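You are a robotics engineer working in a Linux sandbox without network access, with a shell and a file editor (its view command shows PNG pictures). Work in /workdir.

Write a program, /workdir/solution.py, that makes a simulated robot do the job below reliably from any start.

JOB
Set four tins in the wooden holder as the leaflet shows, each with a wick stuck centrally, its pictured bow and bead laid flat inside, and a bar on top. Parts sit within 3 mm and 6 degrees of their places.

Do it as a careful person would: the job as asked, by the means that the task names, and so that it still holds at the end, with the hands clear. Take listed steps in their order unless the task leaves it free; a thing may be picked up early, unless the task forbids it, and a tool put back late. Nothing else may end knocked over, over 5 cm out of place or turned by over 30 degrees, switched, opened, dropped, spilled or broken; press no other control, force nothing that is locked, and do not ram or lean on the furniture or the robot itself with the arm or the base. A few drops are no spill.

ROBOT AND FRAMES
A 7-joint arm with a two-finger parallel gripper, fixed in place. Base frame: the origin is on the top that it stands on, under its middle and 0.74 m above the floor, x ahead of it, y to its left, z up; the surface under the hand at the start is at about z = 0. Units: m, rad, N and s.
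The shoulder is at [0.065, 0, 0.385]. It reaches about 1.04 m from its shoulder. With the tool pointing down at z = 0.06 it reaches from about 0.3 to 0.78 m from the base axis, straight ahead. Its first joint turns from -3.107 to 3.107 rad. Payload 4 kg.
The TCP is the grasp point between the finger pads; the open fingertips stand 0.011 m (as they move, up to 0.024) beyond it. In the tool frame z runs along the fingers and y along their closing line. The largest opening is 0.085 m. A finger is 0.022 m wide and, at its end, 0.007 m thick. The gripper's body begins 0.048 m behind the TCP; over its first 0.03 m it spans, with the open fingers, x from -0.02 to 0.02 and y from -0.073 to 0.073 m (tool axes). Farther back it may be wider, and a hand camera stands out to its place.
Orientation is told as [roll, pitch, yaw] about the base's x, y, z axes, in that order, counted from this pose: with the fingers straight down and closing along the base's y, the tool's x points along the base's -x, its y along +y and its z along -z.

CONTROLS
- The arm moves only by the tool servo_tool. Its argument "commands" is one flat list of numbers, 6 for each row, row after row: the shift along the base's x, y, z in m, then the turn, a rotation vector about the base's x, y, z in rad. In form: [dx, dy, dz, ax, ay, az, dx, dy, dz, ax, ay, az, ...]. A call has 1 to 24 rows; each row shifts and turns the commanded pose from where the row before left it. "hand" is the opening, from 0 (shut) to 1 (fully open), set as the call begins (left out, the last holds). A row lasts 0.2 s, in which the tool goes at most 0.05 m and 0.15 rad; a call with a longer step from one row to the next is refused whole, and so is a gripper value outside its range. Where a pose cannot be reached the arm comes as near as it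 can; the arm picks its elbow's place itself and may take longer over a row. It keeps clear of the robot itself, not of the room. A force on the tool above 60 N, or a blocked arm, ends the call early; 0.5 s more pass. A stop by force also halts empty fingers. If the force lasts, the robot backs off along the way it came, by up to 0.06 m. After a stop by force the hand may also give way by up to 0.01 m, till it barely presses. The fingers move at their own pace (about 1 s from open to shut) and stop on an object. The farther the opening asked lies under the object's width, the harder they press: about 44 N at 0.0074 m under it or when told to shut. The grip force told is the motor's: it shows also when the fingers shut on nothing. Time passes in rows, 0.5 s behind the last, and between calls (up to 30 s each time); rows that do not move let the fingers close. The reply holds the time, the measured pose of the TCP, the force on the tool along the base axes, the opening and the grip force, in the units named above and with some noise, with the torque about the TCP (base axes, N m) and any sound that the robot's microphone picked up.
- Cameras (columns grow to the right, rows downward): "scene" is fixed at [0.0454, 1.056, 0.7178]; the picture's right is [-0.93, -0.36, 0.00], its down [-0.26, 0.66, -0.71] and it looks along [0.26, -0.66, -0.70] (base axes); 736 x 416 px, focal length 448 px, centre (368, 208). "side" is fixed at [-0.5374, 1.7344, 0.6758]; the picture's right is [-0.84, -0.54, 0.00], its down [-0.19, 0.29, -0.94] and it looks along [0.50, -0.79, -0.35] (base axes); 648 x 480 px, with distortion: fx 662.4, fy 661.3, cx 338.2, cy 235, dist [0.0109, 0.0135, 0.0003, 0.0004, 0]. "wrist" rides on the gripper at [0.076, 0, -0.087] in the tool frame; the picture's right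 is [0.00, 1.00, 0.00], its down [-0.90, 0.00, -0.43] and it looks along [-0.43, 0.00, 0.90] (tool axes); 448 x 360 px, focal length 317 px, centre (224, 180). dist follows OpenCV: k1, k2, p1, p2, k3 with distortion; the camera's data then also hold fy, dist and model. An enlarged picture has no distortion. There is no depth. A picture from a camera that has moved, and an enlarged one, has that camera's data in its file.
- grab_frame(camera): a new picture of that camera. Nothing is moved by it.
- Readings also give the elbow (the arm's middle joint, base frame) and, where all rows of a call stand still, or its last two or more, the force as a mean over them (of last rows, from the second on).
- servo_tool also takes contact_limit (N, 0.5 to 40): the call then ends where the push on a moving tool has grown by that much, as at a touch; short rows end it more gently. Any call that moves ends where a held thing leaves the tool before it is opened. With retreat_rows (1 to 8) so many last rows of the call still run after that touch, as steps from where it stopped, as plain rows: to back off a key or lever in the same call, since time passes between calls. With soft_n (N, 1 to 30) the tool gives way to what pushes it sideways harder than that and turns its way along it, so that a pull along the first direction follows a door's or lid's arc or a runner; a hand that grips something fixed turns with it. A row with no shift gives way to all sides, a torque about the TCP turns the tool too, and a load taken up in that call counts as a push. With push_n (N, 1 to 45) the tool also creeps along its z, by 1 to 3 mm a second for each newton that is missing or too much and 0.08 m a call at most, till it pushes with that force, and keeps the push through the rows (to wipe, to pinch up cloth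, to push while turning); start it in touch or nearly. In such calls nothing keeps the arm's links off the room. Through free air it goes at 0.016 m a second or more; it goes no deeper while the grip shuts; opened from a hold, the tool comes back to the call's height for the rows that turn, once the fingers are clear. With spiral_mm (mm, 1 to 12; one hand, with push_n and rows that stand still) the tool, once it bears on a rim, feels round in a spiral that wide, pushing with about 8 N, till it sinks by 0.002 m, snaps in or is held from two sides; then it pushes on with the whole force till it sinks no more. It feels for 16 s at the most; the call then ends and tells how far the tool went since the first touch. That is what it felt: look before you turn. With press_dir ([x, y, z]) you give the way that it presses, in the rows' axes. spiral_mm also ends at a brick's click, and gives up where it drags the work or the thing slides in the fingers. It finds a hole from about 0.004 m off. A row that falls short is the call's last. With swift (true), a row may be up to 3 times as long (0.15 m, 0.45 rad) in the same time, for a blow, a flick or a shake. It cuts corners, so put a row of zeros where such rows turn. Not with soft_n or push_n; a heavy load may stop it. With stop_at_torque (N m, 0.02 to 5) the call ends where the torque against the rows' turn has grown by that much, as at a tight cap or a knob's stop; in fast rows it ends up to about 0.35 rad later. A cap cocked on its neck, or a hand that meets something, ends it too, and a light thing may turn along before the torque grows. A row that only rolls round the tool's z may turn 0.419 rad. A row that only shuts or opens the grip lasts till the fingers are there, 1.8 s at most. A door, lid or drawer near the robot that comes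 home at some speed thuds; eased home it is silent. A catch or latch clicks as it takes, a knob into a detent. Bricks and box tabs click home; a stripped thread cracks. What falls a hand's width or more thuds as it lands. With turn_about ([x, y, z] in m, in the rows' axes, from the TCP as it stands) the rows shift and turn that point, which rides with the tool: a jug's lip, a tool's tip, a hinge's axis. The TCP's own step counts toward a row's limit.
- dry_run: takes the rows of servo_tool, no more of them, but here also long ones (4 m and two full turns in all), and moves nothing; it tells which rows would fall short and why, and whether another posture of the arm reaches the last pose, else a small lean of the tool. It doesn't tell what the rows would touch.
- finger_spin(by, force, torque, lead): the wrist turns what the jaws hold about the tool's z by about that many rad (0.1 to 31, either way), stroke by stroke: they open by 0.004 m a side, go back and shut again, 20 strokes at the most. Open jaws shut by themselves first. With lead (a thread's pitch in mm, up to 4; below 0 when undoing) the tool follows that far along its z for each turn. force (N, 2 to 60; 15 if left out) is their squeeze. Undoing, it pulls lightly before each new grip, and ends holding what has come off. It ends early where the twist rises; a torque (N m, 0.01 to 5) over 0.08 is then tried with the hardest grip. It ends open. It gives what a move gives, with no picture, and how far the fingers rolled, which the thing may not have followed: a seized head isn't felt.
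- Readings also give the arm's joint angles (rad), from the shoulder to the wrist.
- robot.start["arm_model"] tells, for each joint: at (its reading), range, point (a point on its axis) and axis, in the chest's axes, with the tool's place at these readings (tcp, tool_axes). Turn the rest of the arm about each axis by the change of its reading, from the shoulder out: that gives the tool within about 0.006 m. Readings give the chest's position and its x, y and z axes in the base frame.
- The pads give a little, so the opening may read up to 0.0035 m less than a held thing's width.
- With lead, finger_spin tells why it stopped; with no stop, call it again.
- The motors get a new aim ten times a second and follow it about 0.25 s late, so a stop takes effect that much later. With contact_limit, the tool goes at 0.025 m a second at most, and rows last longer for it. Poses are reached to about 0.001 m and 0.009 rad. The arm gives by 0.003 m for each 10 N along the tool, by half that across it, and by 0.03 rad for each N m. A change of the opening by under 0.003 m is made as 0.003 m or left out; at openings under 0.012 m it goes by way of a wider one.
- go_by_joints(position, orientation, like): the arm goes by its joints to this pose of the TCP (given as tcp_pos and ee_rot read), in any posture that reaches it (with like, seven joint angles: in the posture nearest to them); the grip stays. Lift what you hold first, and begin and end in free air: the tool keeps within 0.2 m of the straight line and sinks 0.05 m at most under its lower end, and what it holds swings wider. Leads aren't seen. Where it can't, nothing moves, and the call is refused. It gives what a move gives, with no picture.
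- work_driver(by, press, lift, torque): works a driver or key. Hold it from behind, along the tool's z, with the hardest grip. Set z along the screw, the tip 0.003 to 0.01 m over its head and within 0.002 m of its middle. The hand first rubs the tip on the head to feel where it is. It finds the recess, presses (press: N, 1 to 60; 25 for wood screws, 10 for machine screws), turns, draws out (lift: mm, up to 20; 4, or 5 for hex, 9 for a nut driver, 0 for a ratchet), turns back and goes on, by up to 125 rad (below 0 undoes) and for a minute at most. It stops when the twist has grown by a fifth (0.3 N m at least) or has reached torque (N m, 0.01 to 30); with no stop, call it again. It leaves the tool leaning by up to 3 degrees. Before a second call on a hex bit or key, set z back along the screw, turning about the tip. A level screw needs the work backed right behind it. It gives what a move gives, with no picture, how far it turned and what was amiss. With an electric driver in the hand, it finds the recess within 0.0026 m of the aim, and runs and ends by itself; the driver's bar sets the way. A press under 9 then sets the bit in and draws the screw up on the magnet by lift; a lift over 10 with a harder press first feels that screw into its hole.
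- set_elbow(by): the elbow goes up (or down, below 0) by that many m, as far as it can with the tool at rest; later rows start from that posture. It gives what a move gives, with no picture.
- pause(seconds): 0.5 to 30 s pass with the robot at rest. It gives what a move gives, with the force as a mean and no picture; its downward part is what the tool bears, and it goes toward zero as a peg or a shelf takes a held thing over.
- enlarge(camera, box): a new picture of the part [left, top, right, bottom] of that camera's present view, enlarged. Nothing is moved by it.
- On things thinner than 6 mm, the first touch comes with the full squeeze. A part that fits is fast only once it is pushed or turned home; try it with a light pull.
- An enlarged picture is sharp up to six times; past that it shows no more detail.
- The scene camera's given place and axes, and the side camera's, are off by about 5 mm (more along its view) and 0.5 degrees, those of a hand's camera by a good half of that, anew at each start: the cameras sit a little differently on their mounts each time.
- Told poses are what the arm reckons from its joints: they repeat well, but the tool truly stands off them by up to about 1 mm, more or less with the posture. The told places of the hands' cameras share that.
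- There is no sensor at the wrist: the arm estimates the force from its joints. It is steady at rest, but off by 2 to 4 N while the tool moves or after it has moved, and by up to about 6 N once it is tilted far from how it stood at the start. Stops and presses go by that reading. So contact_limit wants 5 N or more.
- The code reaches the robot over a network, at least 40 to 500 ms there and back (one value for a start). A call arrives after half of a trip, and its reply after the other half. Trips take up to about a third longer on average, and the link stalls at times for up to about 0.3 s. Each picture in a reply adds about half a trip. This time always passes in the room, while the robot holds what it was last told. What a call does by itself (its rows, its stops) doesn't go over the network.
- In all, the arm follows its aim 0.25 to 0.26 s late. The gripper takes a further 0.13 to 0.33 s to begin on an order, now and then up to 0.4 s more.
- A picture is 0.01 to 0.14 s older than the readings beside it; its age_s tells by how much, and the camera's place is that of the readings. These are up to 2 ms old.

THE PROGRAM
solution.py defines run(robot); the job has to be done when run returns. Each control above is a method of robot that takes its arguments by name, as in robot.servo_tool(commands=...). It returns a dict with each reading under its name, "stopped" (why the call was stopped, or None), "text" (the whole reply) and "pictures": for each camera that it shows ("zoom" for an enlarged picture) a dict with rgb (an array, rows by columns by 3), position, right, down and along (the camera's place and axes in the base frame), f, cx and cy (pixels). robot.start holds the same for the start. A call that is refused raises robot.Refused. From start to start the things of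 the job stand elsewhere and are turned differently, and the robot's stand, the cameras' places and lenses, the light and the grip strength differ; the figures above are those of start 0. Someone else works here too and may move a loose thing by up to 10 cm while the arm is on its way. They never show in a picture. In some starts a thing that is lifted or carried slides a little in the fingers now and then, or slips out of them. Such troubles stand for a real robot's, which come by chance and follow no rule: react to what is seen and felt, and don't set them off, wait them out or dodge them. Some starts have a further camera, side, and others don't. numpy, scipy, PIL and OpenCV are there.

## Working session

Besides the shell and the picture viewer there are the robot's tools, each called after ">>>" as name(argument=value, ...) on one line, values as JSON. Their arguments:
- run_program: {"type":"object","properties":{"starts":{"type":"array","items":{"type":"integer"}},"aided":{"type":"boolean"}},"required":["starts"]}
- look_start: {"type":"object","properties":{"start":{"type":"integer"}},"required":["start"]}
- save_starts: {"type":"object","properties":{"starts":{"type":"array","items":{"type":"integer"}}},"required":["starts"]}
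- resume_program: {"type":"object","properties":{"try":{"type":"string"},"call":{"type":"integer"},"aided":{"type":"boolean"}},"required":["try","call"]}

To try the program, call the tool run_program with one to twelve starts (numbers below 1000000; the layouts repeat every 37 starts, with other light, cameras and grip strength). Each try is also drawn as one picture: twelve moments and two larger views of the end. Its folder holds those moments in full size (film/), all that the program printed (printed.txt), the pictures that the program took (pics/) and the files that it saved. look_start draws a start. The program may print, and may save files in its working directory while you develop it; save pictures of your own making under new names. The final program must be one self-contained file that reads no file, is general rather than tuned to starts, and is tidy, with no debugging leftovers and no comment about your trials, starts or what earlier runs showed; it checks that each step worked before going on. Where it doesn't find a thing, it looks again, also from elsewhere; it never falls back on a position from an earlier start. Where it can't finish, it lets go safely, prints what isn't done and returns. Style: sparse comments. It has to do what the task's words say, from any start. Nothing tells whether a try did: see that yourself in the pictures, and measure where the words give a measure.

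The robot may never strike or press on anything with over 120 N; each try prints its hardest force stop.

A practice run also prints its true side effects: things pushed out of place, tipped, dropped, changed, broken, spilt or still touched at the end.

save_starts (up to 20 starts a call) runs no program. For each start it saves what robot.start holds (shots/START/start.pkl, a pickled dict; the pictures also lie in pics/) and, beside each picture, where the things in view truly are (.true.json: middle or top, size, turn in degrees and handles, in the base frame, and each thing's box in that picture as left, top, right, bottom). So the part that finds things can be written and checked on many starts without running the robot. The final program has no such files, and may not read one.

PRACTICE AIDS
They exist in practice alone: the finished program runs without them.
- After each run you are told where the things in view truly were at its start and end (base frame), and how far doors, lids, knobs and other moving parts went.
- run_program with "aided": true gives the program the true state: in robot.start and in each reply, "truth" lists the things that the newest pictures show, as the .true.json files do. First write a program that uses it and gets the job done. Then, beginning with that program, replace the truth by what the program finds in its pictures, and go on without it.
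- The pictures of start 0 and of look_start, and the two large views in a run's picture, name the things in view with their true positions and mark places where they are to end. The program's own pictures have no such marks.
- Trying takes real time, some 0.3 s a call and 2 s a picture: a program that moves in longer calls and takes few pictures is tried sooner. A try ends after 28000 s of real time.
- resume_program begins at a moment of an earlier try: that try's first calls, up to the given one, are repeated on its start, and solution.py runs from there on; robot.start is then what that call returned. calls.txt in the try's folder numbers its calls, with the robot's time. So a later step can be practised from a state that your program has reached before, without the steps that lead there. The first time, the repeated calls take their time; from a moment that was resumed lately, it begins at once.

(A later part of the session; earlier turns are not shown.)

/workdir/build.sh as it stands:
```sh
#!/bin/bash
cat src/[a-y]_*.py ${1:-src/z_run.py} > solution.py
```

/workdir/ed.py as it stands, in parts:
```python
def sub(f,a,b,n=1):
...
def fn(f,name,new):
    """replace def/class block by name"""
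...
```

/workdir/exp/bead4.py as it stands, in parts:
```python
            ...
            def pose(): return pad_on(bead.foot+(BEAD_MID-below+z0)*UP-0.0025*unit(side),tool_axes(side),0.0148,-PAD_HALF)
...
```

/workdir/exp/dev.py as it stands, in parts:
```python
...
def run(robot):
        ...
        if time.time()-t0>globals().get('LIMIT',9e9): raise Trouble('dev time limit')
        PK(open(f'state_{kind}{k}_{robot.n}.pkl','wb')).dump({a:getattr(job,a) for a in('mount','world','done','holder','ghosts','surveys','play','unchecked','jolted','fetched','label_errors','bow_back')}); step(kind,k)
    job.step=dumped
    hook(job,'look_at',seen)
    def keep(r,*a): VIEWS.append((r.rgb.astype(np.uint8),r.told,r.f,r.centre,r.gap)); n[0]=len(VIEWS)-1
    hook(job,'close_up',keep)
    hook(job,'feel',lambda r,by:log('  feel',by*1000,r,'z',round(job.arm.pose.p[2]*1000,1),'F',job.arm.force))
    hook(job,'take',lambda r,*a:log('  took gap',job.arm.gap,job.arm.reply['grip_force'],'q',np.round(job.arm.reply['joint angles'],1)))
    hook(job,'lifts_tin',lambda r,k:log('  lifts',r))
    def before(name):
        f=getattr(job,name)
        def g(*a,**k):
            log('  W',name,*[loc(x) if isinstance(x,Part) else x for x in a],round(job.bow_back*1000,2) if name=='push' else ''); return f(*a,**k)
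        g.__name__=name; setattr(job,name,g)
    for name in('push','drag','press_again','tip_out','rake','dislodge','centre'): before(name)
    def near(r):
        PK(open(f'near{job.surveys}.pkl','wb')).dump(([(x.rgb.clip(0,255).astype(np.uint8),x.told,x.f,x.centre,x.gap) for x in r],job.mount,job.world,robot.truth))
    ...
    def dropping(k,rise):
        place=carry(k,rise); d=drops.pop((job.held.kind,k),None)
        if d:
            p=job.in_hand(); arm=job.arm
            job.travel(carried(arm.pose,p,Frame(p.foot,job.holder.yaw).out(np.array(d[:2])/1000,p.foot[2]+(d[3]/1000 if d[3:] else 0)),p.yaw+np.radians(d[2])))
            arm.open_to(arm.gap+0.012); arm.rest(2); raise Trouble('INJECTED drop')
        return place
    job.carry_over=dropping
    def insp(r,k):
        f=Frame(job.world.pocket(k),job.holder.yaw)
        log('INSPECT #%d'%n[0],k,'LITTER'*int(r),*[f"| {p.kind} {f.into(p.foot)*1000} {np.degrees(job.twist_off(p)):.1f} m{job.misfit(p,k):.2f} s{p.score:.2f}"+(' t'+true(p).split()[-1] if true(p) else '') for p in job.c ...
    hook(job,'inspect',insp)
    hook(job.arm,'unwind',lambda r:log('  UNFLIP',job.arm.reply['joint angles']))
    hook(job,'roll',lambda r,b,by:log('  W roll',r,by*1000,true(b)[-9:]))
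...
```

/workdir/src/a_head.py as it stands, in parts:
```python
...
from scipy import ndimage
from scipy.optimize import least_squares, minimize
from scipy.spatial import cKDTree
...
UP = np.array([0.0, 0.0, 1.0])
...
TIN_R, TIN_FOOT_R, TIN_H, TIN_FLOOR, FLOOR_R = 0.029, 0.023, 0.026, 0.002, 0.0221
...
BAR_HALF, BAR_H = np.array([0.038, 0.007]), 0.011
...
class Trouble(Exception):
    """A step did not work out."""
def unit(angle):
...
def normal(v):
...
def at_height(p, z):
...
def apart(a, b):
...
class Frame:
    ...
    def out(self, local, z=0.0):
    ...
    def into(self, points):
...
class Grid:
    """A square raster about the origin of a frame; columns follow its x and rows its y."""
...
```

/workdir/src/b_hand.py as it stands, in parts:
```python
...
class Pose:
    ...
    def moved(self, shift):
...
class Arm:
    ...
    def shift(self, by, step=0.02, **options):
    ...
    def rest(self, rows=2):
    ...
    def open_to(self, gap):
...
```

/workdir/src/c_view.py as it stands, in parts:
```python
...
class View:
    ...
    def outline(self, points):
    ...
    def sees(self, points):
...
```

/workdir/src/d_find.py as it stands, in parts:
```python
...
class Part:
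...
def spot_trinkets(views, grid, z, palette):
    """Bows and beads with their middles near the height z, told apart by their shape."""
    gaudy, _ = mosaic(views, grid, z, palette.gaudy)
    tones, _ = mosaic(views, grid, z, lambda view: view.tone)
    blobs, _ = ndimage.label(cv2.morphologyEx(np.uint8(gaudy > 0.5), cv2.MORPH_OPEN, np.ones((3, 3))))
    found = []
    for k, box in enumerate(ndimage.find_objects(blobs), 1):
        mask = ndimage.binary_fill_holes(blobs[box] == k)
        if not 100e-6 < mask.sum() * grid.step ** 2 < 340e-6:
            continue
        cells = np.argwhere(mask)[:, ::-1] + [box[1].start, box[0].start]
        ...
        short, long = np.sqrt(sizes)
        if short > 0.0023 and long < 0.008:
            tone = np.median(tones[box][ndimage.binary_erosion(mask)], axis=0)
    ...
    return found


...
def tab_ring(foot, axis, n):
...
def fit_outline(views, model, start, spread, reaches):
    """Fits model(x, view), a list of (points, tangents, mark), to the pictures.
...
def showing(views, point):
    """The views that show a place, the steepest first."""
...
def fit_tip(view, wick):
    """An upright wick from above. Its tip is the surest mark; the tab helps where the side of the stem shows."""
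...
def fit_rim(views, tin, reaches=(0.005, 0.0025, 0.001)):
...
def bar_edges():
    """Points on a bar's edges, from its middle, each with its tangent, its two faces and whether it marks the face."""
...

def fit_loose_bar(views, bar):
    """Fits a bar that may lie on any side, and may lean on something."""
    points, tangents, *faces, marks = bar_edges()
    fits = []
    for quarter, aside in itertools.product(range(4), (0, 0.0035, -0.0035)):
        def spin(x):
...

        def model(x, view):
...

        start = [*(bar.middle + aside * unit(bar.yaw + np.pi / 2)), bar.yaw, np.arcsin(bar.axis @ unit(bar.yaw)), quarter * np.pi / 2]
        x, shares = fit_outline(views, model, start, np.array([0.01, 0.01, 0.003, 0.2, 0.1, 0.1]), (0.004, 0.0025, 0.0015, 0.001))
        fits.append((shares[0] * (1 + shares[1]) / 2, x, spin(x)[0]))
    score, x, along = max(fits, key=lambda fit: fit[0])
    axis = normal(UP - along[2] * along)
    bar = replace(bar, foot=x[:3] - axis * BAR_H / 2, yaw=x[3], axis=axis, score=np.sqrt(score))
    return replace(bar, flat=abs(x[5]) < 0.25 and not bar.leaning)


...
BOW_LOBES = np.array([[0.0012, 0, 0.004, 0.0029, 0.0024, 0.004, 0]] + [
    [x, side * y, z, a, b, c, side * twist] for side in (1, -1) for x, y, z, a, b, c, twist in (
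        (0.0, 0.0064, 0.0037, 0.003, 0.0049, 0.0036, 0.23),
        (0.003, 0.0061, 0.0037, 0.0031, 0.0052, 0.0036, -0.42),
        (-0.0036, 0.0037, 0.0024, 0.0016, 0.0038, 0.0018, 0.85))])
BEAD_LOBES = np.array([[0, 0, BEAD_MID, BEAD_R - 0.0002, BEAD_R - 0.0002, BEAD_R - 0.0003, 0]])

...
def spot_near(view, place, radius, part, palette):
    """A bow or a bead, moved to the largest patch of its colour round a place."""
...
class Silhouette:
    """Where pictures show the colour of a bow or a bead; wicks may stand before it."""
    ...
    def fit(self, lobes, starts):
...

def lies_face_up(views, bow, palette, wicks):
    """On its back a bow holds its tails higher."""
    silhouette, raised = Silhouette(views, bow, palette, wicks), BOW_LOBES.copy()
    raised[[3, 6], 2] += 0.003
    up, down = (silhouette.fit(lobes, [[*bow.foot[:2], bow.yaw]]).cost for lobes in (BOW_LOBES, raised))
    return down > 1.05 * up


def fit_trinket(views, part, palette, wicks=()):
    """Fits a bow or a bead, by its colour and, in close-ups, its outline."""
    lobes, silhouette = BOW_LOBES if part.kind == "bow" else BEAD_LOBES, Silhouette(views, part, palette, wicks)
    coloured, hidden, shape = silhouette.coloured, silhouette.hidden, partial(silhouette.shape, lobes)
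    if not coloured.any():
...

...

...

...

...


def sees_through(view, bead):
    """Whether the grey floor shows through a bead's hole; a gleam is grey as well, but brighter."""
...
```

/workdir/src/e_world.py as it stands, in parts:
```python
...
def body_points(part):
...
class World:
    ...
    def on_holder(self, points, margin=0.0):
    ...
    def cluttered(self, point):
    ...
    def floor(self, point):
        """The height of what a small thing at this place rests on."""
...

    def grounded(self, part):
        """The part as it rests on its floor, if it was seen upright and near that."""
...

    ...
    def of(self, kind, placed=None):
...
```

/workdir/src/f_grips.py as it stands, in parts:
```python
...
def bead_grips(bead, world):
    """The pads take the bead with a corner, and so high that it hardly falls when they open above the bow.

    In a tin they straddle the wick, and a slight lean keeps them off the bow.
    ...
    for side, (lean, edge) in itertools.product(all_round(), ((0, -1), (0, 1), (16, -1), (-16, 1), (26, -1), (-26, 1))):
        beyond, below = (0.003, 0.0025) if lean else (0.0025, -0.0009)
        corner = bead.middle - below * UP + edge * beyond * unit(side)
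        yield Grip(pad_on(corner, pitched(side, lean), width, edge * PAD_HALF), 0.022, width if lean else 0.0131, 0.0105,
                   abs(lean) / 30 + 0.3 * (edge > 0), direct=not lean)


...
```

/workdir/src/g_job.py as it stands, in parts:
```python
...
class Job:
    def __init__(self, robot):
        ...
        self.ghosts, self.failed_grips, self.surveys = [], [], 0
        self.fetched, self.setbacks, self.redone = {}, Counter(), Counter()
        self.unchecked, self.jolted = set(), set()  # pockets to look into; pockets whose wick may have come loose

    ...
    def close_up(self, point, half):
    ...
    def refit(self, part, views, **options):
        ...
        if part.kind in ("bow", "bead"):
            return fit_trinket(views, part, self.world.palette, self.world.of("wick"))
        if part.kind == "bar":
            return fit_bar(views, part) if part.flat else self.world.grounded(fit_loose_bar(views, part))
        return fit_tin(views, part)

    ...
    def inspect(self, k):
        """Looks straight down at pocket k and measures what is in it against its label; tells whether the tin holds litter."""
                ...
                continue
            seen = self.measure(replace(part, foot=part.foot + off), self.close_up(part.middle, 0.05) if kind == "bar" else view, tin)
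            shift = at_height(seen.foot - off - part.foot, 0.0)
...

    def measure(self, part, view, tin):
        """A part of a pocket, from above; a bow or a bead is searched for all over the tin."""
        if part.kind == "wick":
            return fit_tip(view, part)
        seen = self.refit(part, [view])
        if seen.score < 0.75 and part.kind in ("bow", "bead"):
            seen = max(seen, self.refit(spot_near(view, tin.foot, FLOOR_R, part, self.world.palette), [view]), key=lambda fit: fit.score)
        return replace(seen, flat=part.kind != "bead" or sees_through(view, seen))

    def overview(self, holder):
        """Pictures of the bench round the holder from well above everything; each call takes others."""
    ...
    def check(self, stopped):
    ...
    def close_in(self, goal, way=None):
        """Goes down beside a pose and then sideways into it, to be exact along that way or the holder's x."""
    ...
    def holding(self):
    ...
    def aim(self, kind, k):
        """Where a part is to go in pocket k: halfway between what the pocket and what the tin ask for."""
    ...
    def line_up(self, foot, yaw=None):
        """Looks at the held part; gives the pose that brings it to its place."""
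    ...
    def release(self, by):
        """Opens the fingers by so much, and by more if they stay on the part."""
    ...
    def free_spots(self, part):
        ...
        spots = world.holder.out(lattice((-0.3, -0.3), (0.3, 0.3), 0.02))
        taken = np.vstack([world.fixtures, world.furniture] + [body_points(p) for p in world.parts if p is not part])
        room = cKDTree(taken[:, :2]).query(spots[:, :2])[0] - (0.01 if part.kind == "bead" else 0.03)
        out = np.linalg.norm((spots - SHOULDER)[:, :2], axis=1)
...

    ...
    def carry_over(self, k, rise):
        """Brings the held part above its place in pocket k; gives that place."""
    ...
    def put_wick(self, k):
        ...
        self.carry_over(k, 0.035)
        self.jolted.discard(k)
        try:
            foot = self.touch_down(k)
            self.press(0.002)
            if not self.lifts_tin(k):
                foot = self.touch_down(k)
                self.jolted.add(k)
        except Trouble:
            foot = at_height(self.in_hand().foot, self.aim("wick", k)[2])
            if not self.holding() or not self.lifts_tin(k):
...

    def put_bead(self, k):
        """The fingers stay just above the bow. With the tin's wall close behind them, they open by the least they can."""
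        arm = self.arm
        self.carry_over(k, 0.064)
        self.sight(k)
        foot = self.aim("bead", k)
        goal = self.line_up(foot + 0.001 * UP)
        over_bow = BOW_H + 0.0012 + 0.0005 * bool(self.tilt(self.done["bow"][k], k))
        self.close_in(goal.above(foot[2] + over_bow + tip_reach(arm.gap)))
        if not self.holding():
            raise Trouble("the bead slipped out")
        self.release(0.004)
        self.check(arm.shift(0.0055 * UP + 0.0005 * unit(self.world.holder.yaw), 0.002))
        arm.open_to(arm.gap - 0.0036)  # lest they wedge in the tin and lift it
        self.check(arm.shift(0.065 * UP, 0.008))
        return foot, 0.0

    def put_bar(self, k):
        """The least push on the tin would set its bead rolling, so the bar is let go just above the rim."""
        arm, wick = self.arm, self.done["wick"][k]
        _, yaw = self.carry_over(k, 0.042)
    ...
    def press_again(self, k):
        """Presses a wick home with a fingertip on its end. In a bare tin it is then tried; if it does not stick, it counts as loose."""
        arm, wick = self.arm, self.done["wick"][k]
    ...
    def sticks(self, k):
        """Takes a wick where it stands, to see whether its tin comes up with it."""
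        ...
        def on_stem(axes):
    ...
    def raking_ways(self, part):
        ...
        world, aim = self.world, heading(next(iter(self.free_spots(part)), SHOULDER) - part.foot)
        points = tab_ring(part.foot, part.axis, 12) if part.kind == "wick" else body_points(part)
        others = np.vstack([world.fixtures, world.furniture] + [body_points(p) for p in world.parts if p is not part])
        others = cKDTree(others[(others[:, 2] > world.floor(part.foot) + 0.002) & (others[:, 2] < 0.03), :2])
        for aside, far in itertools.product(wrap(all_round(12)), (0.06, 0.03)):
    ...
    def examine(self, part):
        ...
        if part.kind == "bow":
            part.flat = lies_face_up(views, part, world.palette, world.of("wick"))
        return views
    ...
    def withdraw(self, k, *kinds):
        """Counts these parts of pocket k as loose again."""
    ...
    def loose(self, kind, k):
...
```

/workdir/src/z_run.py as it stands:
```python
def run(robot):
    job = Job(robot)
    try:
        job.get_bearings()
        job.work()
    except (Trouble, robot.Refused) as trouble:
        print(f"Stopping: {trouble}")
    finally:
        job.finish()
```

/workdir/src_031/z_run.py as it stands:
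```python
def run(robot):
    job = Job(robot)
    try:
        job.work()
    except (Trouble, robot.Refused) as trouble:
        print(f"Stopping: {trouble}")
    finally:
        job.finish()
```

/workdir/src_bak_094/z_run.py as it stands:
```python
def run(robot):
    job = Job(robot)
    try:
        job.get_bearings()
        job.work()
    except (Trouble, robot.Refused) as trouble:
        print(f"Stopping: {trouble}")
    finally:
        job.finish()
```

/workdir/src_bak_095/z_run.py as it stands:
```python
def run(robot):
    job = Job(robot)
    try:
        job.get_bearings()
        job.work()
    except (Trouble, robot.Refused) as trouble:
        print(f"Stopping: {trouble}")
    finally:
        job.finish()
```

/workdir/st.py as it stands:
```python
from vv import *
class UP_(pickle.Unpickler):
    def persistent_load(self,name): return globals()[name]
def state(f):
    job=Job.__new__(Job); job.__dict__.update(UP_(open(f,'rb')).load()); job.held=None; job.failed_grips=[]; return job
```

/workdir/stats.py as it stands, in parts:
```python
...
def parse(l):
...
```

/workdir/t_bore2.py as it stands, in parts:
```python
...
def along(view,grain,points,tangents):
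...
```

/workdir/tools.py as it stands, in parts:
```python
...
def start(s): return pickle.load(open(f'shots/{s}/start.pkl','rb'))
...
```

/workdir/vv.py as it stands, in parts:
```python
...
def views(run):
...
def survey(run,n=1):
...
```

```bash
cd /workdir && python - <<'E'
from ed import *
sub('d_find','''def fit_loose_bar(views, bar):
    """Fits a bar that may lie on any side, and may lean on something."""
    points, tangents, *faces, marks = bar_edges()
    fits = []
''','''def fit_loose_bar(views, bar, alone=False):
    """Fits a bar that may lie on any side and, unless it lies alone on the bench, may lean on something."""
    points, tangents, *faces, marks = bar_edges()
    spread, fits = np.array([0.01, 0.01, 0.0002, 0.2, 0.003, 0.02] if alone else [0.01, 0.01, 0.003, 0.2, 0.1, 0.1]), []
''')
sub('d_find','''        x, shares = fit_outline(views, model, start, np.array([0.01, 0.01, 0.003, 0.2, 0.1, 0.1]), (0.004, 0.0025, 0.0015, 0.001))
''','''        if alone:
            start[2], start[4] = BAR_HALF[1] if quarter % 2 else BAR_H / 2, 0.0
        x, shares = fit_outline(views, model, start, spread, (0.004, 0.0025, 0.0015, 0.001))
''')
sub('g_job','''self.world.grounded(fit_loose_bar(views, part))''','''self.world.grounded(fit_loose_bar(views, part, self.world.alone(part)))''')
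sub('e_world','''    def grounded(self, part):''','''    def others(self, part):
        """Points on all that stands on the bench besides a part."""
        return np.vstack([self.fixtures, self.furniture] + [body_points(p) for p in self.parts if apart(p.foot, part.foot) > 0 or p.kind != part.kind])

    def alone(self, part):
        return cKDTree(self.others(part)[:, :2]).query(body_points(part)[:, :2])[0].min() > 0.008 and self.floor(part.foot) == 0

    def grounded(self, part):''')
sub('g_job','''        taken = np.vstack([world.fixtures, world.furniture] + [body_points(p) for p in world.parts if p is not part])
        room = cKDTree(taken[:, :2]).query''','''        room = cKDTree(world.others(part)[:, :2]).query''')
sub('g_job','''        points = tab_ring(part.foot, part.axis, 12) if part.kind == "wick" else body_points(part)
        others = np.vstack([world.fixtures, world.furniture] + [body_points(p) for p in world.parts if p is not part])
''','''        points, others = tab_ring(part.foot, part.axis, 12) if part.kind == "wick" else body_points(part), world.others(part)
''')
sub('e_world','''[body_points(p) for p in self.parts if apart(p.foot, part.foot) > 0 or p.kind != part.kind])''','''[body_points(other) for other in self.parts if other is not part])''')
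E
./build.sh; SKIP='glide|feel|look #|took|STOP' ./cl 095 4 0 99999 150 | grep -n "examined" | head -12; ls runs/095_start1/ | tr '\n' ' ' | head -c 1500
```

```text
107:1212s W examined bead [-160.55 20.52 0. ] yaw -149.9 sc 0.91 flat False [0. 0. 1.] TRUE [-159.99 20.97 7. ] yaw -147 tilt 38
109:1241s W examined bead [-165.48 20.12 0. ] yaw -149.9 sc 0.92 flat False [0. 0. 1.] TRUE [-164.99 20.96 7. ] yaw -141 tilt 0
121:1418s W examined bead [-160.24 -38.75 0. ] yaw 60.1 sc 0.86 flat False [0. 0. 1.] 
123:1453s W examined bead [-161.6 -34.47 0. ] yaw 60.1 sc 0.92 flat False [0. 0. 1.] 
140:1764s W examined bar [246.29 284.12 4.56] yaw 60.5 sc 0.91 flat False [0.01 0.03 1. ] TRUE [248.74 286.38 6. ] yaw -28 tilt 180
146:1873s W examined bar [251.75 283.52 1.99] yaw 62.2 sc 0.89 flat False [-0.03 -0.05 1. ] TRUE [252.74 284.39 6. ] yaw -29 tilt 180
152:2000s W examined bar [253.89 282.77 0. ] yaw 59.5 sc 0.85 flat False [-0.01 -0.01 1. ] TRUE [254.75 283.39 6. ] yaw -31 tilt 180
159:2109s W examined bar [254.24 282.9 0. ] yaw 59.7 sc 0.88 flat False [-0.01 -0.02 1. ] TRUE [254.75 283.39 6. ] yaw -31 tilt 180
166:2204s W examined bar [254.19 282.85 0. ] yaw 59.6 sc 0.88 flat False [-0.01 -0.02 1. ] TRUE [254.75 283.39 6. ] yaw -31 tilt 180
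173:2314s W examined bar [254.13 282.98 0. ] yaw 59.7 sc 0.87 flat False [-0.01 -0.02 1. ] TRUE [254.75 283.39 6. ] yaw -31 tilt 180
181:2428s W examined bar [254.4 283.06 0. ] yaw 59.8 sc 0.90 flat False [-0.01 -0.02 1. ] TRUE [254.75 283.39 6. ] yaw -31 tilt 180
188:2522s W examined bar [253.81 282.58 0.99] yaw 60.9 sc 0.90 flat False [-0.04 -0.07 1. ] TRUE [254.75 283.39 6. ] yaw -31 tilt 180
calls.txt film film.png log.txt pics printed.txt solution.py state_bead0_1054.pkl state_bead0_1072.pkl state_bead0_1810.pkl state_bead0_1927.pkl state_bead1_1107.pkl state_bow0_889.pkl state_bow1_1131.pkl state_bow1_1241.pkl state_bow1_1352.pkl state_bow1_1469.pkl state_bow1_1809.pkl state_bow1_1926.pkl state_bow1_917.pkl state_bow2_1917.pkl state_bow2_947.pkl state_bow2_967.pkl state_bow3_1921.pkl state_bow3_994.pkl state_tin0_131.pkl state_tin1_1474.pkl state_tin1_153.pkl state_tin1_1589.pkl state_tin1_1622.pkl state_tin2_176.pkl state_tin3_200.pkl state_tin3_681.pkl state_wick0_225.pkl state_wick1_1723.pkl state_wick1_1913.pkl state_wick1_352.pkl state_wick2_486.pkl state_wick2_505.pkl state_wick3_615.pkl state_wick3_641.pkl state_wick3_667.pkl state_wick3_779.pkl state_wick3_833.pkl survey1.pkl survey2.pkl survey3.pkl survey4.pkl survey5.pkl survey6.pkl survey7.pkl survey8.pkl survey9.pkl trace.txt views.pkl 
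```

```bash
cd /workdir && python - <<'E'
from st import *
V,h=views('runs/095_start4')
n=len(V); idx=[]
P=h.out([0.25,0.284],0.005)
for k in range(n-40,n):
    v=V[k]
    if v.sees(P[None]).all(): idx.append(k)
print(idx)
for g,(x,y,yaw) in zip(range(0,9,3),((246.3,284.1,60.5),(251.7,283.5,62),(253.9,282.8,59.5))):
    vs=[V[k] for k in idx[g:g+3]]
    p=Part('bar',h.out([x/1000+.002,y/1000-.002],0),h.yaw+np.radians(yaw+2),flat=False)
    for alone in (False,True):
        r=fit_loose_bar(vs,p,alone); print(alone,h.into(r.foot)*1000,r.foot[2]*1000,np.degrees(r.yaw-h.yaw),r.axis,r.score,r.flat)
E
```

```text
[168, 169, 170, 173, 174, 175, 178, 179, 180, 183, 184, 185, 188, 189, 190, 193, 194, 195, 198, 199, 200, 203, 204, 205]
False [246.33 284.08] 4.5729472180483866 61.10219752301713 [0.01 0.03 1.  ] 0.9304500047759571 False
True [248.47 285.33] 0.0230529224513323 61.668426369837036 [-0. -0.  1.] 0.8822197492694229 False
False [251.67 283.48] 2.1242055308525507 62.065734729254125 [-0.03 -0.05  1.  ] 0.9007967091962458 False
True [252.76 284.11] 0.035759842415023814 61.03369086509975 [-0. -0.  1.] 0.8826051224295001 False
False [253.37 282.27] 1.770915469055361 60.371348043558214 [-0.03 -0.05  1.  ] 0.8929331630790632 False
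True [252.88 281.95] 0.00013527945175000056 59.27914941491185 [-0. -0.  1.] 0.8405932144883168 True
```

```bash
cd /workdir && SKIP='glide|feel|look #|took|STOP' ./cl 095 1 900 99999 170 | cut -c1-170 | head -90
```

```text
929s I #76 2 | tin [-0.06 -0.22] m0.08 t0 | wick [-1.72 0.89] m0.67 t0
929s PLAN 3 wick [ 98.97 -195.95 4.9 ] yaw -0.7 ax [ 1. -0.01 -0.09] sc 0.94 cost 1.65 direct False twist -0.62 w 0.014
941s PLAN 3 wick [ 99.58 -196.64 4.92] yaw -0.4 ax [ 0.99 -0.01 -0.11] sc 0.91 cost 2.6 direct False twist -0.61 w 0.014
976s parked
976s PLAN 3 wick [-200.02 -47. 7.5 ] yaw 90.0 ax [ 0. 0.99 -0.12] sc 0.92 cost -0.6 direct False rights True lean [-40. 0. 0.] twist -0.04 w 0.016
984s PLAN 3 wick [-201.03 -44.56 7.03] yaw 90.1 ax [-0. 0.99 -0.12] sc 0.85 cost -0.6 direct False rights True lean [-40. -0. 0.] twist -0.04 w 0.016
1026s parked
1026s PLAN 3 wick [-220. -40. 0.] yaw -150.0 ax [0. 0. 1.] sc 0.92 cost 0.0 twist -0.12 w 0.018
!! wick 4 in row 6: the held thing left the tool
1085s UNFLIP [0.826, -0.024, -0.024, 2.149, 0.014, 1.094, 0.185]
1162s STOCK 641 
 bar [ 86.26 250.08 0. ] yaw 146.6 sc 0.99 
 bar [-152.25 152.94 0. ] yaw 118.9 sc 0.98 
 bar [263.06 222.74 0. ] yaw 131.7 sc 0.98 
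 bar [-243.38 147.72 0. ] yaw 99.8 sc 0.96 
 wick [-178. -32.74 0. ] yaw -0.0 ax [ 0. -0. 1.] sc 0.98 
 bead [ -69.11 -199.06 4. ] yaw -154.4 sc 0.88 
 bow [ 57.06 -153.1 4. ] yaw -0.0 sc 0.85 
 bow [ -69.17 -153.17 4. ] yaw -15.0 sc 0.85 
 bead [ 57.02 -199.2 4. ] yaw -177.2 sc 0.85 
 bow [ -27.16 -153.22 4. ] yaw 20.2 sc 0.84 
 bead [ 14.7 -199.32 4. ] yaw -55.4 sc 0.83 
 bead [ -27.18 -199.35 4. ] yaw -81.5 sc 0.82 
 bow [ 14.98 -153.37 4. ] yaw 9.8 sc 0.80
1186s I #85 3 | tin [-0.39 -0.47] m0.20 t0
1186s PLAN 3 wick [-178. -32.74 0. ] yaw -0.0 ax [ 0. -0. 1.] sc 0.98 cost 0.0 twist -0.01 w 0.018
1251s lifts True
1262s I #97 3 | tin [-0.44 -0.15] m0.15 t0 | wick [-0.85 -0.17] m0.29 t0
1262s W withdraw 3 ('wick',)
1262s PLAN 3 wick [-46.85 -43.17 8. ] yaw -0.0 ax [0. 0. 1.] sc 1.00 cost 0.0 twist 0.08 w 0.018
1312s lifts True
1324s I #105 3 | tin [-0.14 0.55] m0.19 t0 | wick [-2.01 1.27] m0.79 t0
1324s W centre 3 
1353s I #109 3 | tin [ 0.08 -0.65] m0.22 t0 | wick [-1.75 0.15] m0.67 t0
1353s PLAN 0 bow [ 57.06 -153.1 4. ] yaw -0.0 sc 0.85 cost 0.0 twist -0.83 w 0.032
1398s I #114 0 | tin [-0.38 -0.27] m0.15 t0 | wick [-2.59 0.02] m0.86 | bow [10.51 -0.54] 0.6 m0.68 t0
1398s PLAN 1 bow [ 14.98 -153.37 4. ] yaw 9.8 sc 0.80 cost 0.0 twist -0.76 w 0.032
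1446s I #119 1 | tin [ 0.09 -0.48] m0.16 t0 | wick [-1.77 -0.46] m0.62 t0 | bow [10.9 -1.07] -0.0 m0.88 t5
1446s PLAN 2 bow [ -69.17 -153.17 4. ] yaw -15.0 sc 0.85 cost 0.8 direct False lean [ 6. 23. -0.] twist -1.0 w 0.032
1485s parked
1485s PLAN 2 bow [-180. -20. 0.] yaw 90.0 sc 0.91 cost 0.0 twist -0.01 w 0.032
1528s I #125 2 | tin [ 0.15 -0.65] m0.22 t0 | wick [-1.58 0.5 ] m0.69 t0 | bow [10.54 -0.59] 0.4 m0.93 t6
1528s PLAN 3 bow [ -27.16 -153.22 4. ] yaw 20.2 sc 0.84 cost 0.0 twist -0.7 w 0.032
1567s I #130 3 | tin [ 0.14 -0.6 ] m0.20 t0 | wick [-1.78 0.24] m0.70 t0 | bow [12.39 -0.52] 0.5 m1.11
1567s W drag 3 
1600s I #132 3 | tin [-0.37 -0.48] m0.20 t0 | wick [-2.35 0.35] m0.79 t0 | bow [10.74 -1.05] 0.6 m0.76
1600s W press_again 3 
1628s I #134 3 | tin [-0.23 -0.59] m0.21 t0 | wick [-2.13 0.15] m0.71 t0 | bow [11. -1.15] 0.7 m0.80
1628s PLAN 0 bead [ -69.11 -199.06 4. ] yaw -154.4 sc 0.88 cost 0.83 direct False lean [-8. 14. 0.] twist -0.41 w 0.022
1662s parked
1683s W examined bead [-160.4 -19.61 0. ] yaw -90.0 sc 0.95 flat False [0. 0. 1.] TRUE [-160.07 -19.55 7. ] yaw 65 tilt 0
1683s W stood True 65 tilt 0
1683s PLAN 0 bead [-160.4 -19.61 0. ] yaw -90.0 sc 0.95 cost 0.0 twist 0.04 w 0.022
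1729s I #143 0 | tin [-0.3 -0.32] m0.15 t0 | wick [-2.53 -0.04] m0.84 | bow [10.59 -0.6 ] 0.7 m0.68 t0 | bead [-14.49 -0.73] m0.68 t0
1729s PLAN 1 bead [ -27.18 -199.35 4. ] yaw -81.5 sc 0.82 cost 0.0 twist 0.11 w 0.022
!! bead 2 in row 2: the held thing left the tool
1882s STOCK 965 
 bar [-152.15 152.72 0. ] yaw 118.8 sc 0.99 
 bar [ 85.99 249.89 0. ] yaw 147.0 sc 0.97 
 bar [-243.51 147.41 0. ] yaw 99.6 sc 0.96 
 bar [263.09 222.87 0. ] yaw 131.9 sc 0.92 
 bead [ 56.92 -199.34 4. ] yaw 90.0 sc 0.84 
 bead [50.34 28.09 8. ] yaw -52.9 sc 0.83 
 bead [ 15.03 -199.36 4. ] yaw 90.0 sc 0.81
1882s PLAN None bead [50.34 28.09 8. ] yaw -52.9 sc 0.83 cost 0.0 direct False lean [ 4. 1. -0.] twist 0.78 w 0.0172
!! bow 2: the bead slipped out
2036s STOCK 1042 
 bar [-152.06 152.74 0. ] yaw 118.9 sc 0.99 
 bar [-243.28 147.26 0. ] yaw 100.0 sc 0.98 
 bar [ 86.32 250.31 0. ] yaw 146.9 sc 0.95 
 bar [262.95 223.28 0. ] yaw 131.9 sc 0.94 
 bead [ 57. -199.25 4. ] yaw -45.0 sc 0.84 
 bead [ 15.01 -198.95 4. ] yaw -87.9 sc 0.84 
 bead [49.28 28.29 8. ] yaw -61.4 sc 0.80
2036s PLAN None bead [49.28 28.29 8. ] yaw -61.4 sc 0.80 cost 0.3 direct False lean [ 4. 1. -0.] twist -2.42 w 0.0172
!! bow 2 in row 3: the held thing left the tool
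2108s UNFLIP [0.302, -0.028, 0.332, 2.157, -0.005, 1.087, -0.23]
2157s UNFLIP [1.349, 0.438, -0.963, 2.016, 0.803, 1.241, -2.459]
2199s STOCK 1121 
 bar [ 86.21 250.39 0. ] yaw 146.5 sc 1.00 
 bar [-152.41 152.98 0. ] yaw 118.3 sc 0.97 
 bar [262.63 222.84 0. ] yaw 131.8 sc 0.97 
 bar [-243.39 147.46 0. ] yaw 99.8 sc 0.96 
 bead [ 57.01 -199.2 4. ] yaw -102.5 sc 0.83 
 bead [ 14.75 -199.13 4. ] yaw -121.9 sc 0.83 
 bead [48.41 27.83 8. ] yaw 175.9 sc 0.81
2199s PLAN None bead [48.41 27.83 8. ] yaw 175.9 sc 0.81 cost 0.0 direct False lean [ 4. 1. -0.] twist 0.65 w 0.0172
2249s parked
!! bow 2: the wick is not in its place
2255s W withdraw 1 ('wick', 'bow', 'bead', 'bar')
```

```bash
cd /workdir && python - <<'E'
from ed import *
sub('d_find','''    spread, fits = np.array([0.01, 0.01, 0.0002, 0.2, 0.003, 0.02] if alone else [0.01, 0.01, 0.003, 0.2, 0.1, 0.1]), []
''','''    fits = []
''')
sub('d_find','''        if alone:
            start[2], start[4] = BAR_HALF[1] if quarter % 2 else BAR_H / 2, 0.0
        x, shares = fit_outline(views, model, start, spread, (0.004, 0.0025, 0.0015, 0.001))
''','''        x, shares = fit_outline(views, model, start, np.array([0.01, 0.01, 0.003, 0.2, 0.1, 0.1]), (0.004, 0.0025, 0.0015, 0.001))
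''')
sub('d_find','''    axis = normal(UP - along[2] * along)
    bar = replace(bar, foot=x[:3]''','''    axis = UP.copy() if alone else normal(UP - along[2] * along)
    if alone and views:
        sight = sum(normal(x[:3] - view.position) for view in views)
        x[:3] += sight * (BAR_H / 2 + 0.0015 * abs(np.sin(x[5])) - x[2]) / sight[2]
    bar = replace(bar, foot=x[:3]''')
E
./build.sh; python - <<'E'
from st import *
V,h=views('runs/095_start4')
idx=[168, 169, 170, 173, 174, 175, 178, 179, 180]
for g,(x,y,yaw) in zip(range(0,9,3),((246.3,284.1,60.5),(251.7,283.5,62),(253.9,282.8,59.5))):
    vs=[V[k] for k in idx[g:g+3]]
    p=Part('bar',h.out([x/1000+.002,y/1000-.002],0),h.yaw+np.radians(yaw+2),flat=False)
    r=fit_loose_bar(vs,p,True); print(h.into(r.foot)*1000,r.foot[2]*1000,np.degrees(r.yaw-h.yaw),r.axis,r.score,r.flat)
E
SKIP='glide|feel|look #|took|STOP' ./cl 095 1 2245 99999 170 | cut -c1-170 | grep -v "^ bar\|^ bead" | head -70
```

```text
[248.05 285.08] 0.03139266994211815 61.10219752301713 [0. 0. 1.] 0.9304500047759571 False
[252.36 283.45] 0.014035918577883812 62.065734729254125 [0. 0. 1.] 0.9007967091962458 False
[253.89 282.19] 0.028650097829989625 60.371348043558214 [0. 0. 1.] 0.8929331630790632 False
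2249s parked
!! bow 2: the wick is not in its place
2255s W withdraw 1 ('wick', 'bow', 'bead', 'bar')
2375s STOCK 1201 
 wick [41.98 45.39 8. ] yaw -0.0 ax [-0. 0.01 1. ] sc 0.92 
 bow [55.63 44.17 8. ] yaw 3.0 sc 0.72
2375s PLAN None wick [41.98 45.39 8. ] yaw -0.0 ax [-0. 0.01 1. ] sc 0.92 cost 0.0 twist -0.07 w 0.018
2430s parked
2430s W dislodge bow [55.63 44.17 8. ] yaw 3.0 sc 0.72 
2436s I #154 1 LITTER | tin [-0.46 -0.21] m0.17 t0
2436s W tip_out 1 
2436s PLAN None tin [45.54 42.79 6. ] yaw -0.0 sc 1.00 cost 0.0 direct False lean [-38. 0. 0.] twist 0.33 w 0.072
2460s W withdraw 1 ('tin', 'wick', 'bow', 'bead', 'bar')
2612s STOCK 1314 
 wick [-180.98 20.36 0. ] yaw -0.0 ax [ 0.01 -0. 1. ] sc 0.97 
2638s I #156 1 | tin [-0.22 0.27] m0.11 t0
2638s PLAN 1 wick [-180.98 20.36 0. ] yaw -0.0 ax [ 0.01 -0. 1. ] sc 0.97 cost 0.0 twist -0.01 w 0.018
2688s lifts False
2711s I #170 1 | tin [0.09 0.41] m0.14 t0 | wick [-1.47 0.91] m0.58 t0
2711s W press_again 1 
2758s lifts True
2768s I #174 1 | tin [-0.08 0.05] m0.03 t0 | wick [-1.65 0.58] m0.58 t0
!! bow 2: no bow was found
2795s UNFLIP [0.014, -0.019, 0.047, 2.149, -0.019, 1.087, -0.218]
2844s UNFLIP [1.332, 0.442, -0.986, 2.019, 0.808, 1.246, -2.468]
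2885s STOCK 1441 
2907s I #176 0 | tin [-0.34 -0.3 ] m0.15 t0 | wick [-2.54 -0.01] m0.85 | bow [10.55 -0.57] 0.7 m0.88 t0 | bead [-14.48 -0.71] m0.67 t0
2912s I #178 1 | tin [-0.17 0.08] m0.06 t0 | wick [-1.71 0.62] m0.61 t0
2918s I #180 2 | tin [ 0.16 -0.66] m0.22 t0 | wick [-1.44 0.51] m0.66 t0 | bow [10.5 -0.58] 0.5 m0.94 t6
2928s I #182 3 | tin [-0.36 -0.47] m0.20 t0 | wick [-2.24 0.26] m0.75 t0 | bow [10.85 -1.02] 0.7 m0.78
!! bow 2: no bow was found
3044s STOCK 1507 
3065s I #184 0 | tin [-0.29 -0.35] m0.15 t0 | wick [-2.51 -0.09] m0.84 | bow [10.62 -0.63] 0.7 m0.68 t0 | bead [-14.46 -0.76] m0.67 t0
!! Stopping: dev time limit
!! Not done: bow 2, bead 2, bead 3, bead 4, bar 1, bar 2, bar 3, bar 4
!! real 1512
```

```bash
cd /workdir && python - <<'E'
from ed import *
sub('d_find','''BEAD_LOBES = np.array(''','''ON_EDGE_LOBES = np.array([[0.0012, y, 0.0065, 0.0036, b, c, 0] for y, b, c in ((0, 0.0024, 0.003), (0.0063, 0.0052, 0.0055), (-0.0063, 0.0052, 0.0055))])
BEAD_LOBES = np.array(''')
sub('d_find','short > 0.0023 and','short > 0.0017 and')
fn('d_find','lies_face_up','''
def lies_face_up(views, bow, palette, wicks):
    """On its back a bow holds its tails higher; it may also stand on its edge."""
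    silhouette, raised = Silhouette(views, bow, palette, wicks), BOW_LOBES.copy()
    raised[[3, 6], 2] += 0.003
    up, *others = (silhouette.fit(lobes, [[*bow.foot[:2], bow.yaw]]).cost for lobes in (BOW_LOBES, raised, ON_EDGE_LOBES))
    return min(others) > 1.05 * up
''')
sub('d_find','''def fit_trinket(views, part, palette, wicks=()):
    """Fits a bow or a bead, by its colour and, in close-ups, its outline."""
    lobes, silhouette = BOW_LOBES if part.kind == "bow" else BEAD_LOBES, Silhouette(views, part, palette, wicks)
''','''def fit_trinket(views, part, lobes, palette, wicks):
    """Fits a bow or a bead, by its colour and, in close-ups, its outline."""
    silhouette = Silhouette(views, part, palette, wicks)
''')
sub('g_job','''            return fit_trinket(views, part, self.world.palette, self.world.of("wick"))
''','''            fit = partial(fit_trinket, views, part, palette=self.world.palette, wicks=self.world.of("wick"))
            seen = fit(BOW_LOBES if part.kind == "bow" else BEAD_LOBES)
            if part.kind == "bow" and seen.score < 0.75 and not (part.placed or self.held):
                seen = max(seen, replace(fit(ON_EDGE_LOBES), flat=False), key=lambda bow: bow.score)
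            return seen
''')
E
./build.sh; python - <<'E'
from st import *
import time
job=state('runs/095_start1/state_bow1_1926.pkl'); w=job.world
for n in (7,8,9):
    V,h=survey('runs/095_start1',n)
    t=time.time()
    low=spot_trinkets(V,Grid(*w.area,0.0008),0.009,w.palette)
    low=[p for p in low if not w.cluttered(p.foot) and not w.on_holder(p.foot)]
    print(n,len(low),time.time()-t)
    for p in low:
        p=replace(p,foot=at_height(p.foot,w.floor(p.foot)))
        vs=showing(V,p.foot+0.01*UP)[:4]
        r=job.refit(p,vs); print('  ',r.kind,r.foot*1000,round(r.score,2),r.flat, round(fit_trinket(vs,p,BOW_LOBES,w.palette,[]).score,2) if p.kind=='bow' else '')
E
```

```text
7 4 1.0083839893341064
   bead [292.01 200.35   4.  ] 0.83 True 
   bead [250.16 200.3    4.  ] 0.82 True 
   bead [175.36 559.99   0.  ] 0.85 True 
   bow [283.14 582.96   0.  ] 0.81 False 0.66
8 6 0.8951506614685059
   bow [586.31 114.63   0.  ] 0.02 False 0.01
   bow [614.5  120.97   0.  ] 0.0 True 0.0
   bead [249.9  200.57   4.  ] 0.83 True 
   bead [292.07 200.6    4.  ] 0.83 True 
   bead [175.31 559.82   0.  ] 0.84 True 
   bow [281.61 581.19   0.  ] 0.84 False 0.67
9 4 0.9217205047607422
   bead [250.32 200.36   4.  ] 0.83 True 
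   bead [292.2 200.4   4. ] 0.84 True 
   bead [175.35 559.98   0.  ] 0.85 True 
   bow [283.2  583.02   0.  ] 0.82 False 0.66
```

```bash
cd /workdir && python - <<'E'
from ed import *
sub('g_job','''            if part.kind == "bow" and seen.score < 0.75 and not (part.placed or self.held):
                seen = max(seen, replace(fit(ON_EDGE_LOBES), flat=False), key=lambda bow: bow.score)
            return seen
''','''            if part.kind == "bow" and seen.score < 0.72 and not self.held:
                on_edge = replace(fit(ON_EDGE_LOBES), flat=False)
                return on_edge if on_edge.score > seen.score + 0.08 else seen
            return seen
''')
fn('g_job','measure','''
    def measure(self, part, view, tin):
        """A part of a pocket, from above; a bow or a bead is searched for all over the tin."""
        if part.kind == "wick":
            return fit_tip(view, part)
        seen = self.refit(part, [view])
        if seen.score < 0.75 and part.kind in ("bow", "bead"):
            seen = max(seen, self.refit(spot_near(view, tin.foot, FLOOR_R, part, self.world.palette), [view]), key=lambda fit: fit.score)
        return replace(seen, flat=sees_through(view, seen)) if part.kind == "bead" else seen
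''')
sub('g_job','''self.measure(replace(part, foot=part.foot + off), self''','''self.measure(replace(part, foot=part.foot + off, flat=True), self''')
fn('g_job','put_bead','''
    def put_bead(self, k):
        """A bead that falls may roll over, so it is let go as near the floor as can be without a push on it."""
        arm = self.arm
        self.carry_over(k, 0.064)
        self.sight(k)
        foot = self.aim("bead", k)
        goal = self.line_up(foot + 0.0003 * UP)
        self.close_in(goal.moved(0.0025 * UP))
        for _ in range(2):
            if arm.pose.p[2] > goal.p[2] + 0.0003:
                self.check(arm.shift((goal.p[2] - arm.pose.p[2]) * UP, 0.0008))
        if not self.holding():
            raise Trouble("the bead slipped out")
        self.release(0.0044)
        self.check(arm.shift(0.0075 * UP + 0.0005 * unit(self.world.holder.yaw), 0.002))
        arm.open_to(arm.gap - 0.0036)  # lest they wedge in the tin and lift it
        self.check(arm.shift(0.065 * UP, 0.008))
        return foot, 0.0
''')
sub('f_grips','''        beyond, below = (0.003, 0.0025) if lean else (0.0025, -0.0009)
''','''        beyond, below = (0.003, 0.0025) if lean else (0.0026, 0.0007)
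''')
sub('f_grips','''0.022, width if lean else 0.0131, 0.0105,''','''0.022, width, 0.0105,''')
sub('f_grips','''    """The pads take the bead with a corner, and so high that it hardly falls when they open above the bow.
''','''    """The pads take the bead with a corner, so that they fit into the tin.
''')
fn('g_job','lifts_tin','''
    def lifts_tin(self, k, height=0.011):
        """Lifts the held wick a little; if the tin comes up with it, lowers that again."""
        arm, tin, low = self.arm, self.done["tin"][k], self.arm.pose
        self.check(arm.shift(height * UP, 0.002))
        view, merits = [self.close_up(tin.middle, 0.042)], []
        for by in (arm.pose.p - low.p, 0.0):
            seen = fit_rim(view, replace(tin, foot=tin.foot + by), (0.002, 0.001))
            merits.append(seen.score - apart(seen.foot, tin.foot + by) / 0.005)
        if merits[0] > merits[1]:
            self.check(arm.shift(low.p + 0.11 * height * UP - arm.pose.p, 0.002))
        return merits[0] > merits[1]
''')
sub('g_job','''            arm.rest(2)
            if self.lifts_tin(k):
                return True
            self.check(arm.shift(on_stem(axes).p - arm.pose.p, 0.002))
            return False
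''','''            arm.rest(2)
            self.sight(k)
            low = arm.pose
            if self.lifts_tin(k, 0.004):
                return True
            self.check(arm.shift(low.p - arm.pose.p, 0.002))
            return False
''')
sub('g_job','''        self.jolted.discard(k)
        if not self.done["bow"][k] and not self.sticks(k):
            self.withdraw(k, "wick")
        self.inspect(k)
''','''        self.jolted.discard(k)
        if not self.done["bead"][k] and not self.sticks(k):
            self.vain_presses[k] += 1
            if self.vain_presses[k] % (4 if self.done["bow"][k] else 2):
                self.jolted.add(k)
            else:
                self.withdraw(k, "wick", "bow")
        self.inspect(k)
''')
sub('g_job','''In a bare tin it is then tried; if it does not stick, it counts as loose."""''','''Unless that would set a bead rolling, it is then tried."""''')
sub('g_job','''        self.fetched, self.setbacks, self.redone = {}, Counter(), Counter()''','''        self.fetched, self.setbacks, self.redone, self.vain_presses = {}, Counter(), Counter(), Counter()''')
E
sed -i 's/hook(job,.lifts_tin.,lambda r,k:log(.  lifts.,r))/hook(job,"lifts_tin",lambda r,k,*a:log("  lifts",r,*a))/' exp/dev.py; grep -n lifts exp/dev.py; cat cl; cat beads2.py | head -30
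```

```text
60:    hook(job,"lifts_tin",lambda r,k,*a:log("  lifts",r,*a))
#!/bin/bash
# cl RUN START FROM TO [width]
F='s/ 0.0 m/ m/g; s/ s[01]\.[0-9]*//g; s/INSPECT/I/; s/: the arm was stopped: stopped//; s/; the commanded.*//; s/ direct True rights False//; s/ rights False//; s/ q \[.*//; s/ lean \[ *-*0\. *-*0\. *-*0\.\]//'
awk -v a=$3 -v b=$4 '/^[0-9]+s/{t=$1+0} t>=a && t<=b' runs/$1_start$2/log.txt | grep -vE "^[0-9]+s +(${SKIP:-glide|feel|look #|STOP|took})" | tr -s ' ' | sed "$F" | cut -c1-${5:-200}
from stats import *
import pickle
def go(runs):
  for r,t,k,acts,a,b in events(runs):
    if acts and acts[-1]=='bead' and 'bead' in b and 'bow' in a:
        T=trace(f'runs/{r}/trace.txt'); t=int(t[:-1])
        i=max(j for j,x in enumerate(T) if x['t']<=t and abs(x['cmd'][2]-5.5)<0.01)
        L=[l for l in open(f'runs/{r}/log.txt') if l[0].isdigit() and t-70<int(l.split('s')[0])<=t and 'look #' in l]
        tin=np.array(re.search(r'tin \[(.*?)\]',[l for l in L if ' tin [' in l][-1])[1].split(),float)
        hb=[l for l in L if ' bead [' in l][-1]; d=np.array(re.search(r' d \[(.*?)\]',hb)[1].split(),float)
        m=[l for l in open(f'runs/{r}/log.txt') if 'mount' in l][-1]; g=re.search(r'mount \[(.*?)\] \[(.*?)\] (\S+)',m)
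        lev=float(g[1].split()[6]); o=np.array(g[2].split(),float); y=np.radians(float(g[3])); R=np.array([[np.cos(y),np.sin(y)],[-np.sin(y),np.cos(y)]])
        j=i-1
        while T[j-1]['gap']>0.0145: j-=1
        pre=T[j-1]; post=T[i-1]
        rel=R@(pre['p'][:2]-o[:2])-tin[:2]
        dF=post['F']-pre['F']; mv=R@(post['p']-pre['p'])[:2]
        C=open(f'runs/{r}/calls.txt').read().split('\n'); tm={int(re.findall(r'\d+',c)[0]):float(re.findall(r'\d+\.\d+',c)[0]) for c in C if re.findall(r'\d+\.\d+',c) and c.strip()[0].isdigit()}; dur=[round(tm[T[q]['n']]-tm[T[q]['n']-1],1) for q in (j,j+1,i+1)]; zs=[round(float(T[q]['p'][2]-lev),1) for q in range(j-3,j+1)]
        f=lambda v:'(%4.1f,%4.1f)'%tuple(v[:2])
        print(r[-7:],t,k,dur,zs,'mv',f(mv),'dtin',f(b['tin']-a['tin']),'dbow',f(b['bow']-b['tin']-a['bow']+a['tin']),'bead',f(b['bead']-b['tin']),'TIP' if b['bead'][3]>9 else '')
if __name__=='__main__': go(sys.argv[1:])
```

```bash
cd /workdir && ./build.sh exp/dev.py && echo "LIMIT=2000" >> solution.py && python -c "
import ast;ast.parse(open('solution.py').read())" && cat > unused.py <<'E'
import ast,re,sys
s=open('/workdir/solution.py').read(); t=ast.parse(s)
names=set()
for n in ast.walk(t):
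    if isinstance(n,(ast.FunctionDef,ast.ClassDef)): names.add(n.name)
for n in t.body:
    if isinstance(n,ast.Assign):
        for x in ast.walk(n.targets[0]):
            if isinstance(x,ast.Name): names.add(x.id)
    if isinstance(n,(ast.Import,ast.ImportFrom)):
        for a in n.names: names.add(a.asname or a.name)
print('unused',[n for n in names if len(re.findall(r'\b'+n+r'\b',s))<2])
import builtins,symtable
G=set(names)|set(dir(builtins))
def walk(tab):
    for sym in tab.get_symbols():
        if sym.is_global() and sym.is_referenced() and sym.get_name() not in G: print('undefined',sym.get_name(),tab.get_name())
        if tab.get_type()=='function' and sym.is_local() and not sym.is_referenced() and not sym.is_parameter() and sym.get_name()!='_' and not any(sym.get_name() in [q.get_name() for q in c.get_symbols()] for c in tab.get_children()): print('unused local',sym.get_name(),tab.get_name())
    for c in tab.get_children(): walk(c)
walk(symtable.symtable(s,'s','exec'))
E
cp solution.py /tmp/dev_solution.py; ./build.sh; python unused.py; cp /tmp/dev_solution.py solution.py
```

```text
unused ['put_bow', 'put_wick', 'put_bead', 'run', 'put_bar', 'put_tin', 'minimize']
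undefined side top
undefined x top
undefined y top
undefined z top
undefined a top
undefined b top
undefined c top
unused local yaws spot_bars
unused local lines spot_standing_wicks
unused local depths spot_rods
unused local relief spot_rods
unused local decoys spot_rods
unused local model fit_tip
unused local a bar_edges
unused local face bar_edges
unused local w sharp_picture
unused local y sharp_picture
unused local k feel_level
unused local misgiving plan
unused local height park
unused local spot park
unused local spot drag
unused local spot centre
unused local top roll
unused local points raking_ways
unused local poses raking_stroke
unused local spot pouring_poses
unused local side pouring_poses
unused local inks loose
```

```bash
cd /workdir && sed -i 's/from scipy.optimize import least_squares, minimize/from scipy.optimize import least_squares/' src/a_head.py && ./build.sh exp/dev.py && echo "LIMIT=2000" >> solution.py && echo ok
```

```text
ok
```

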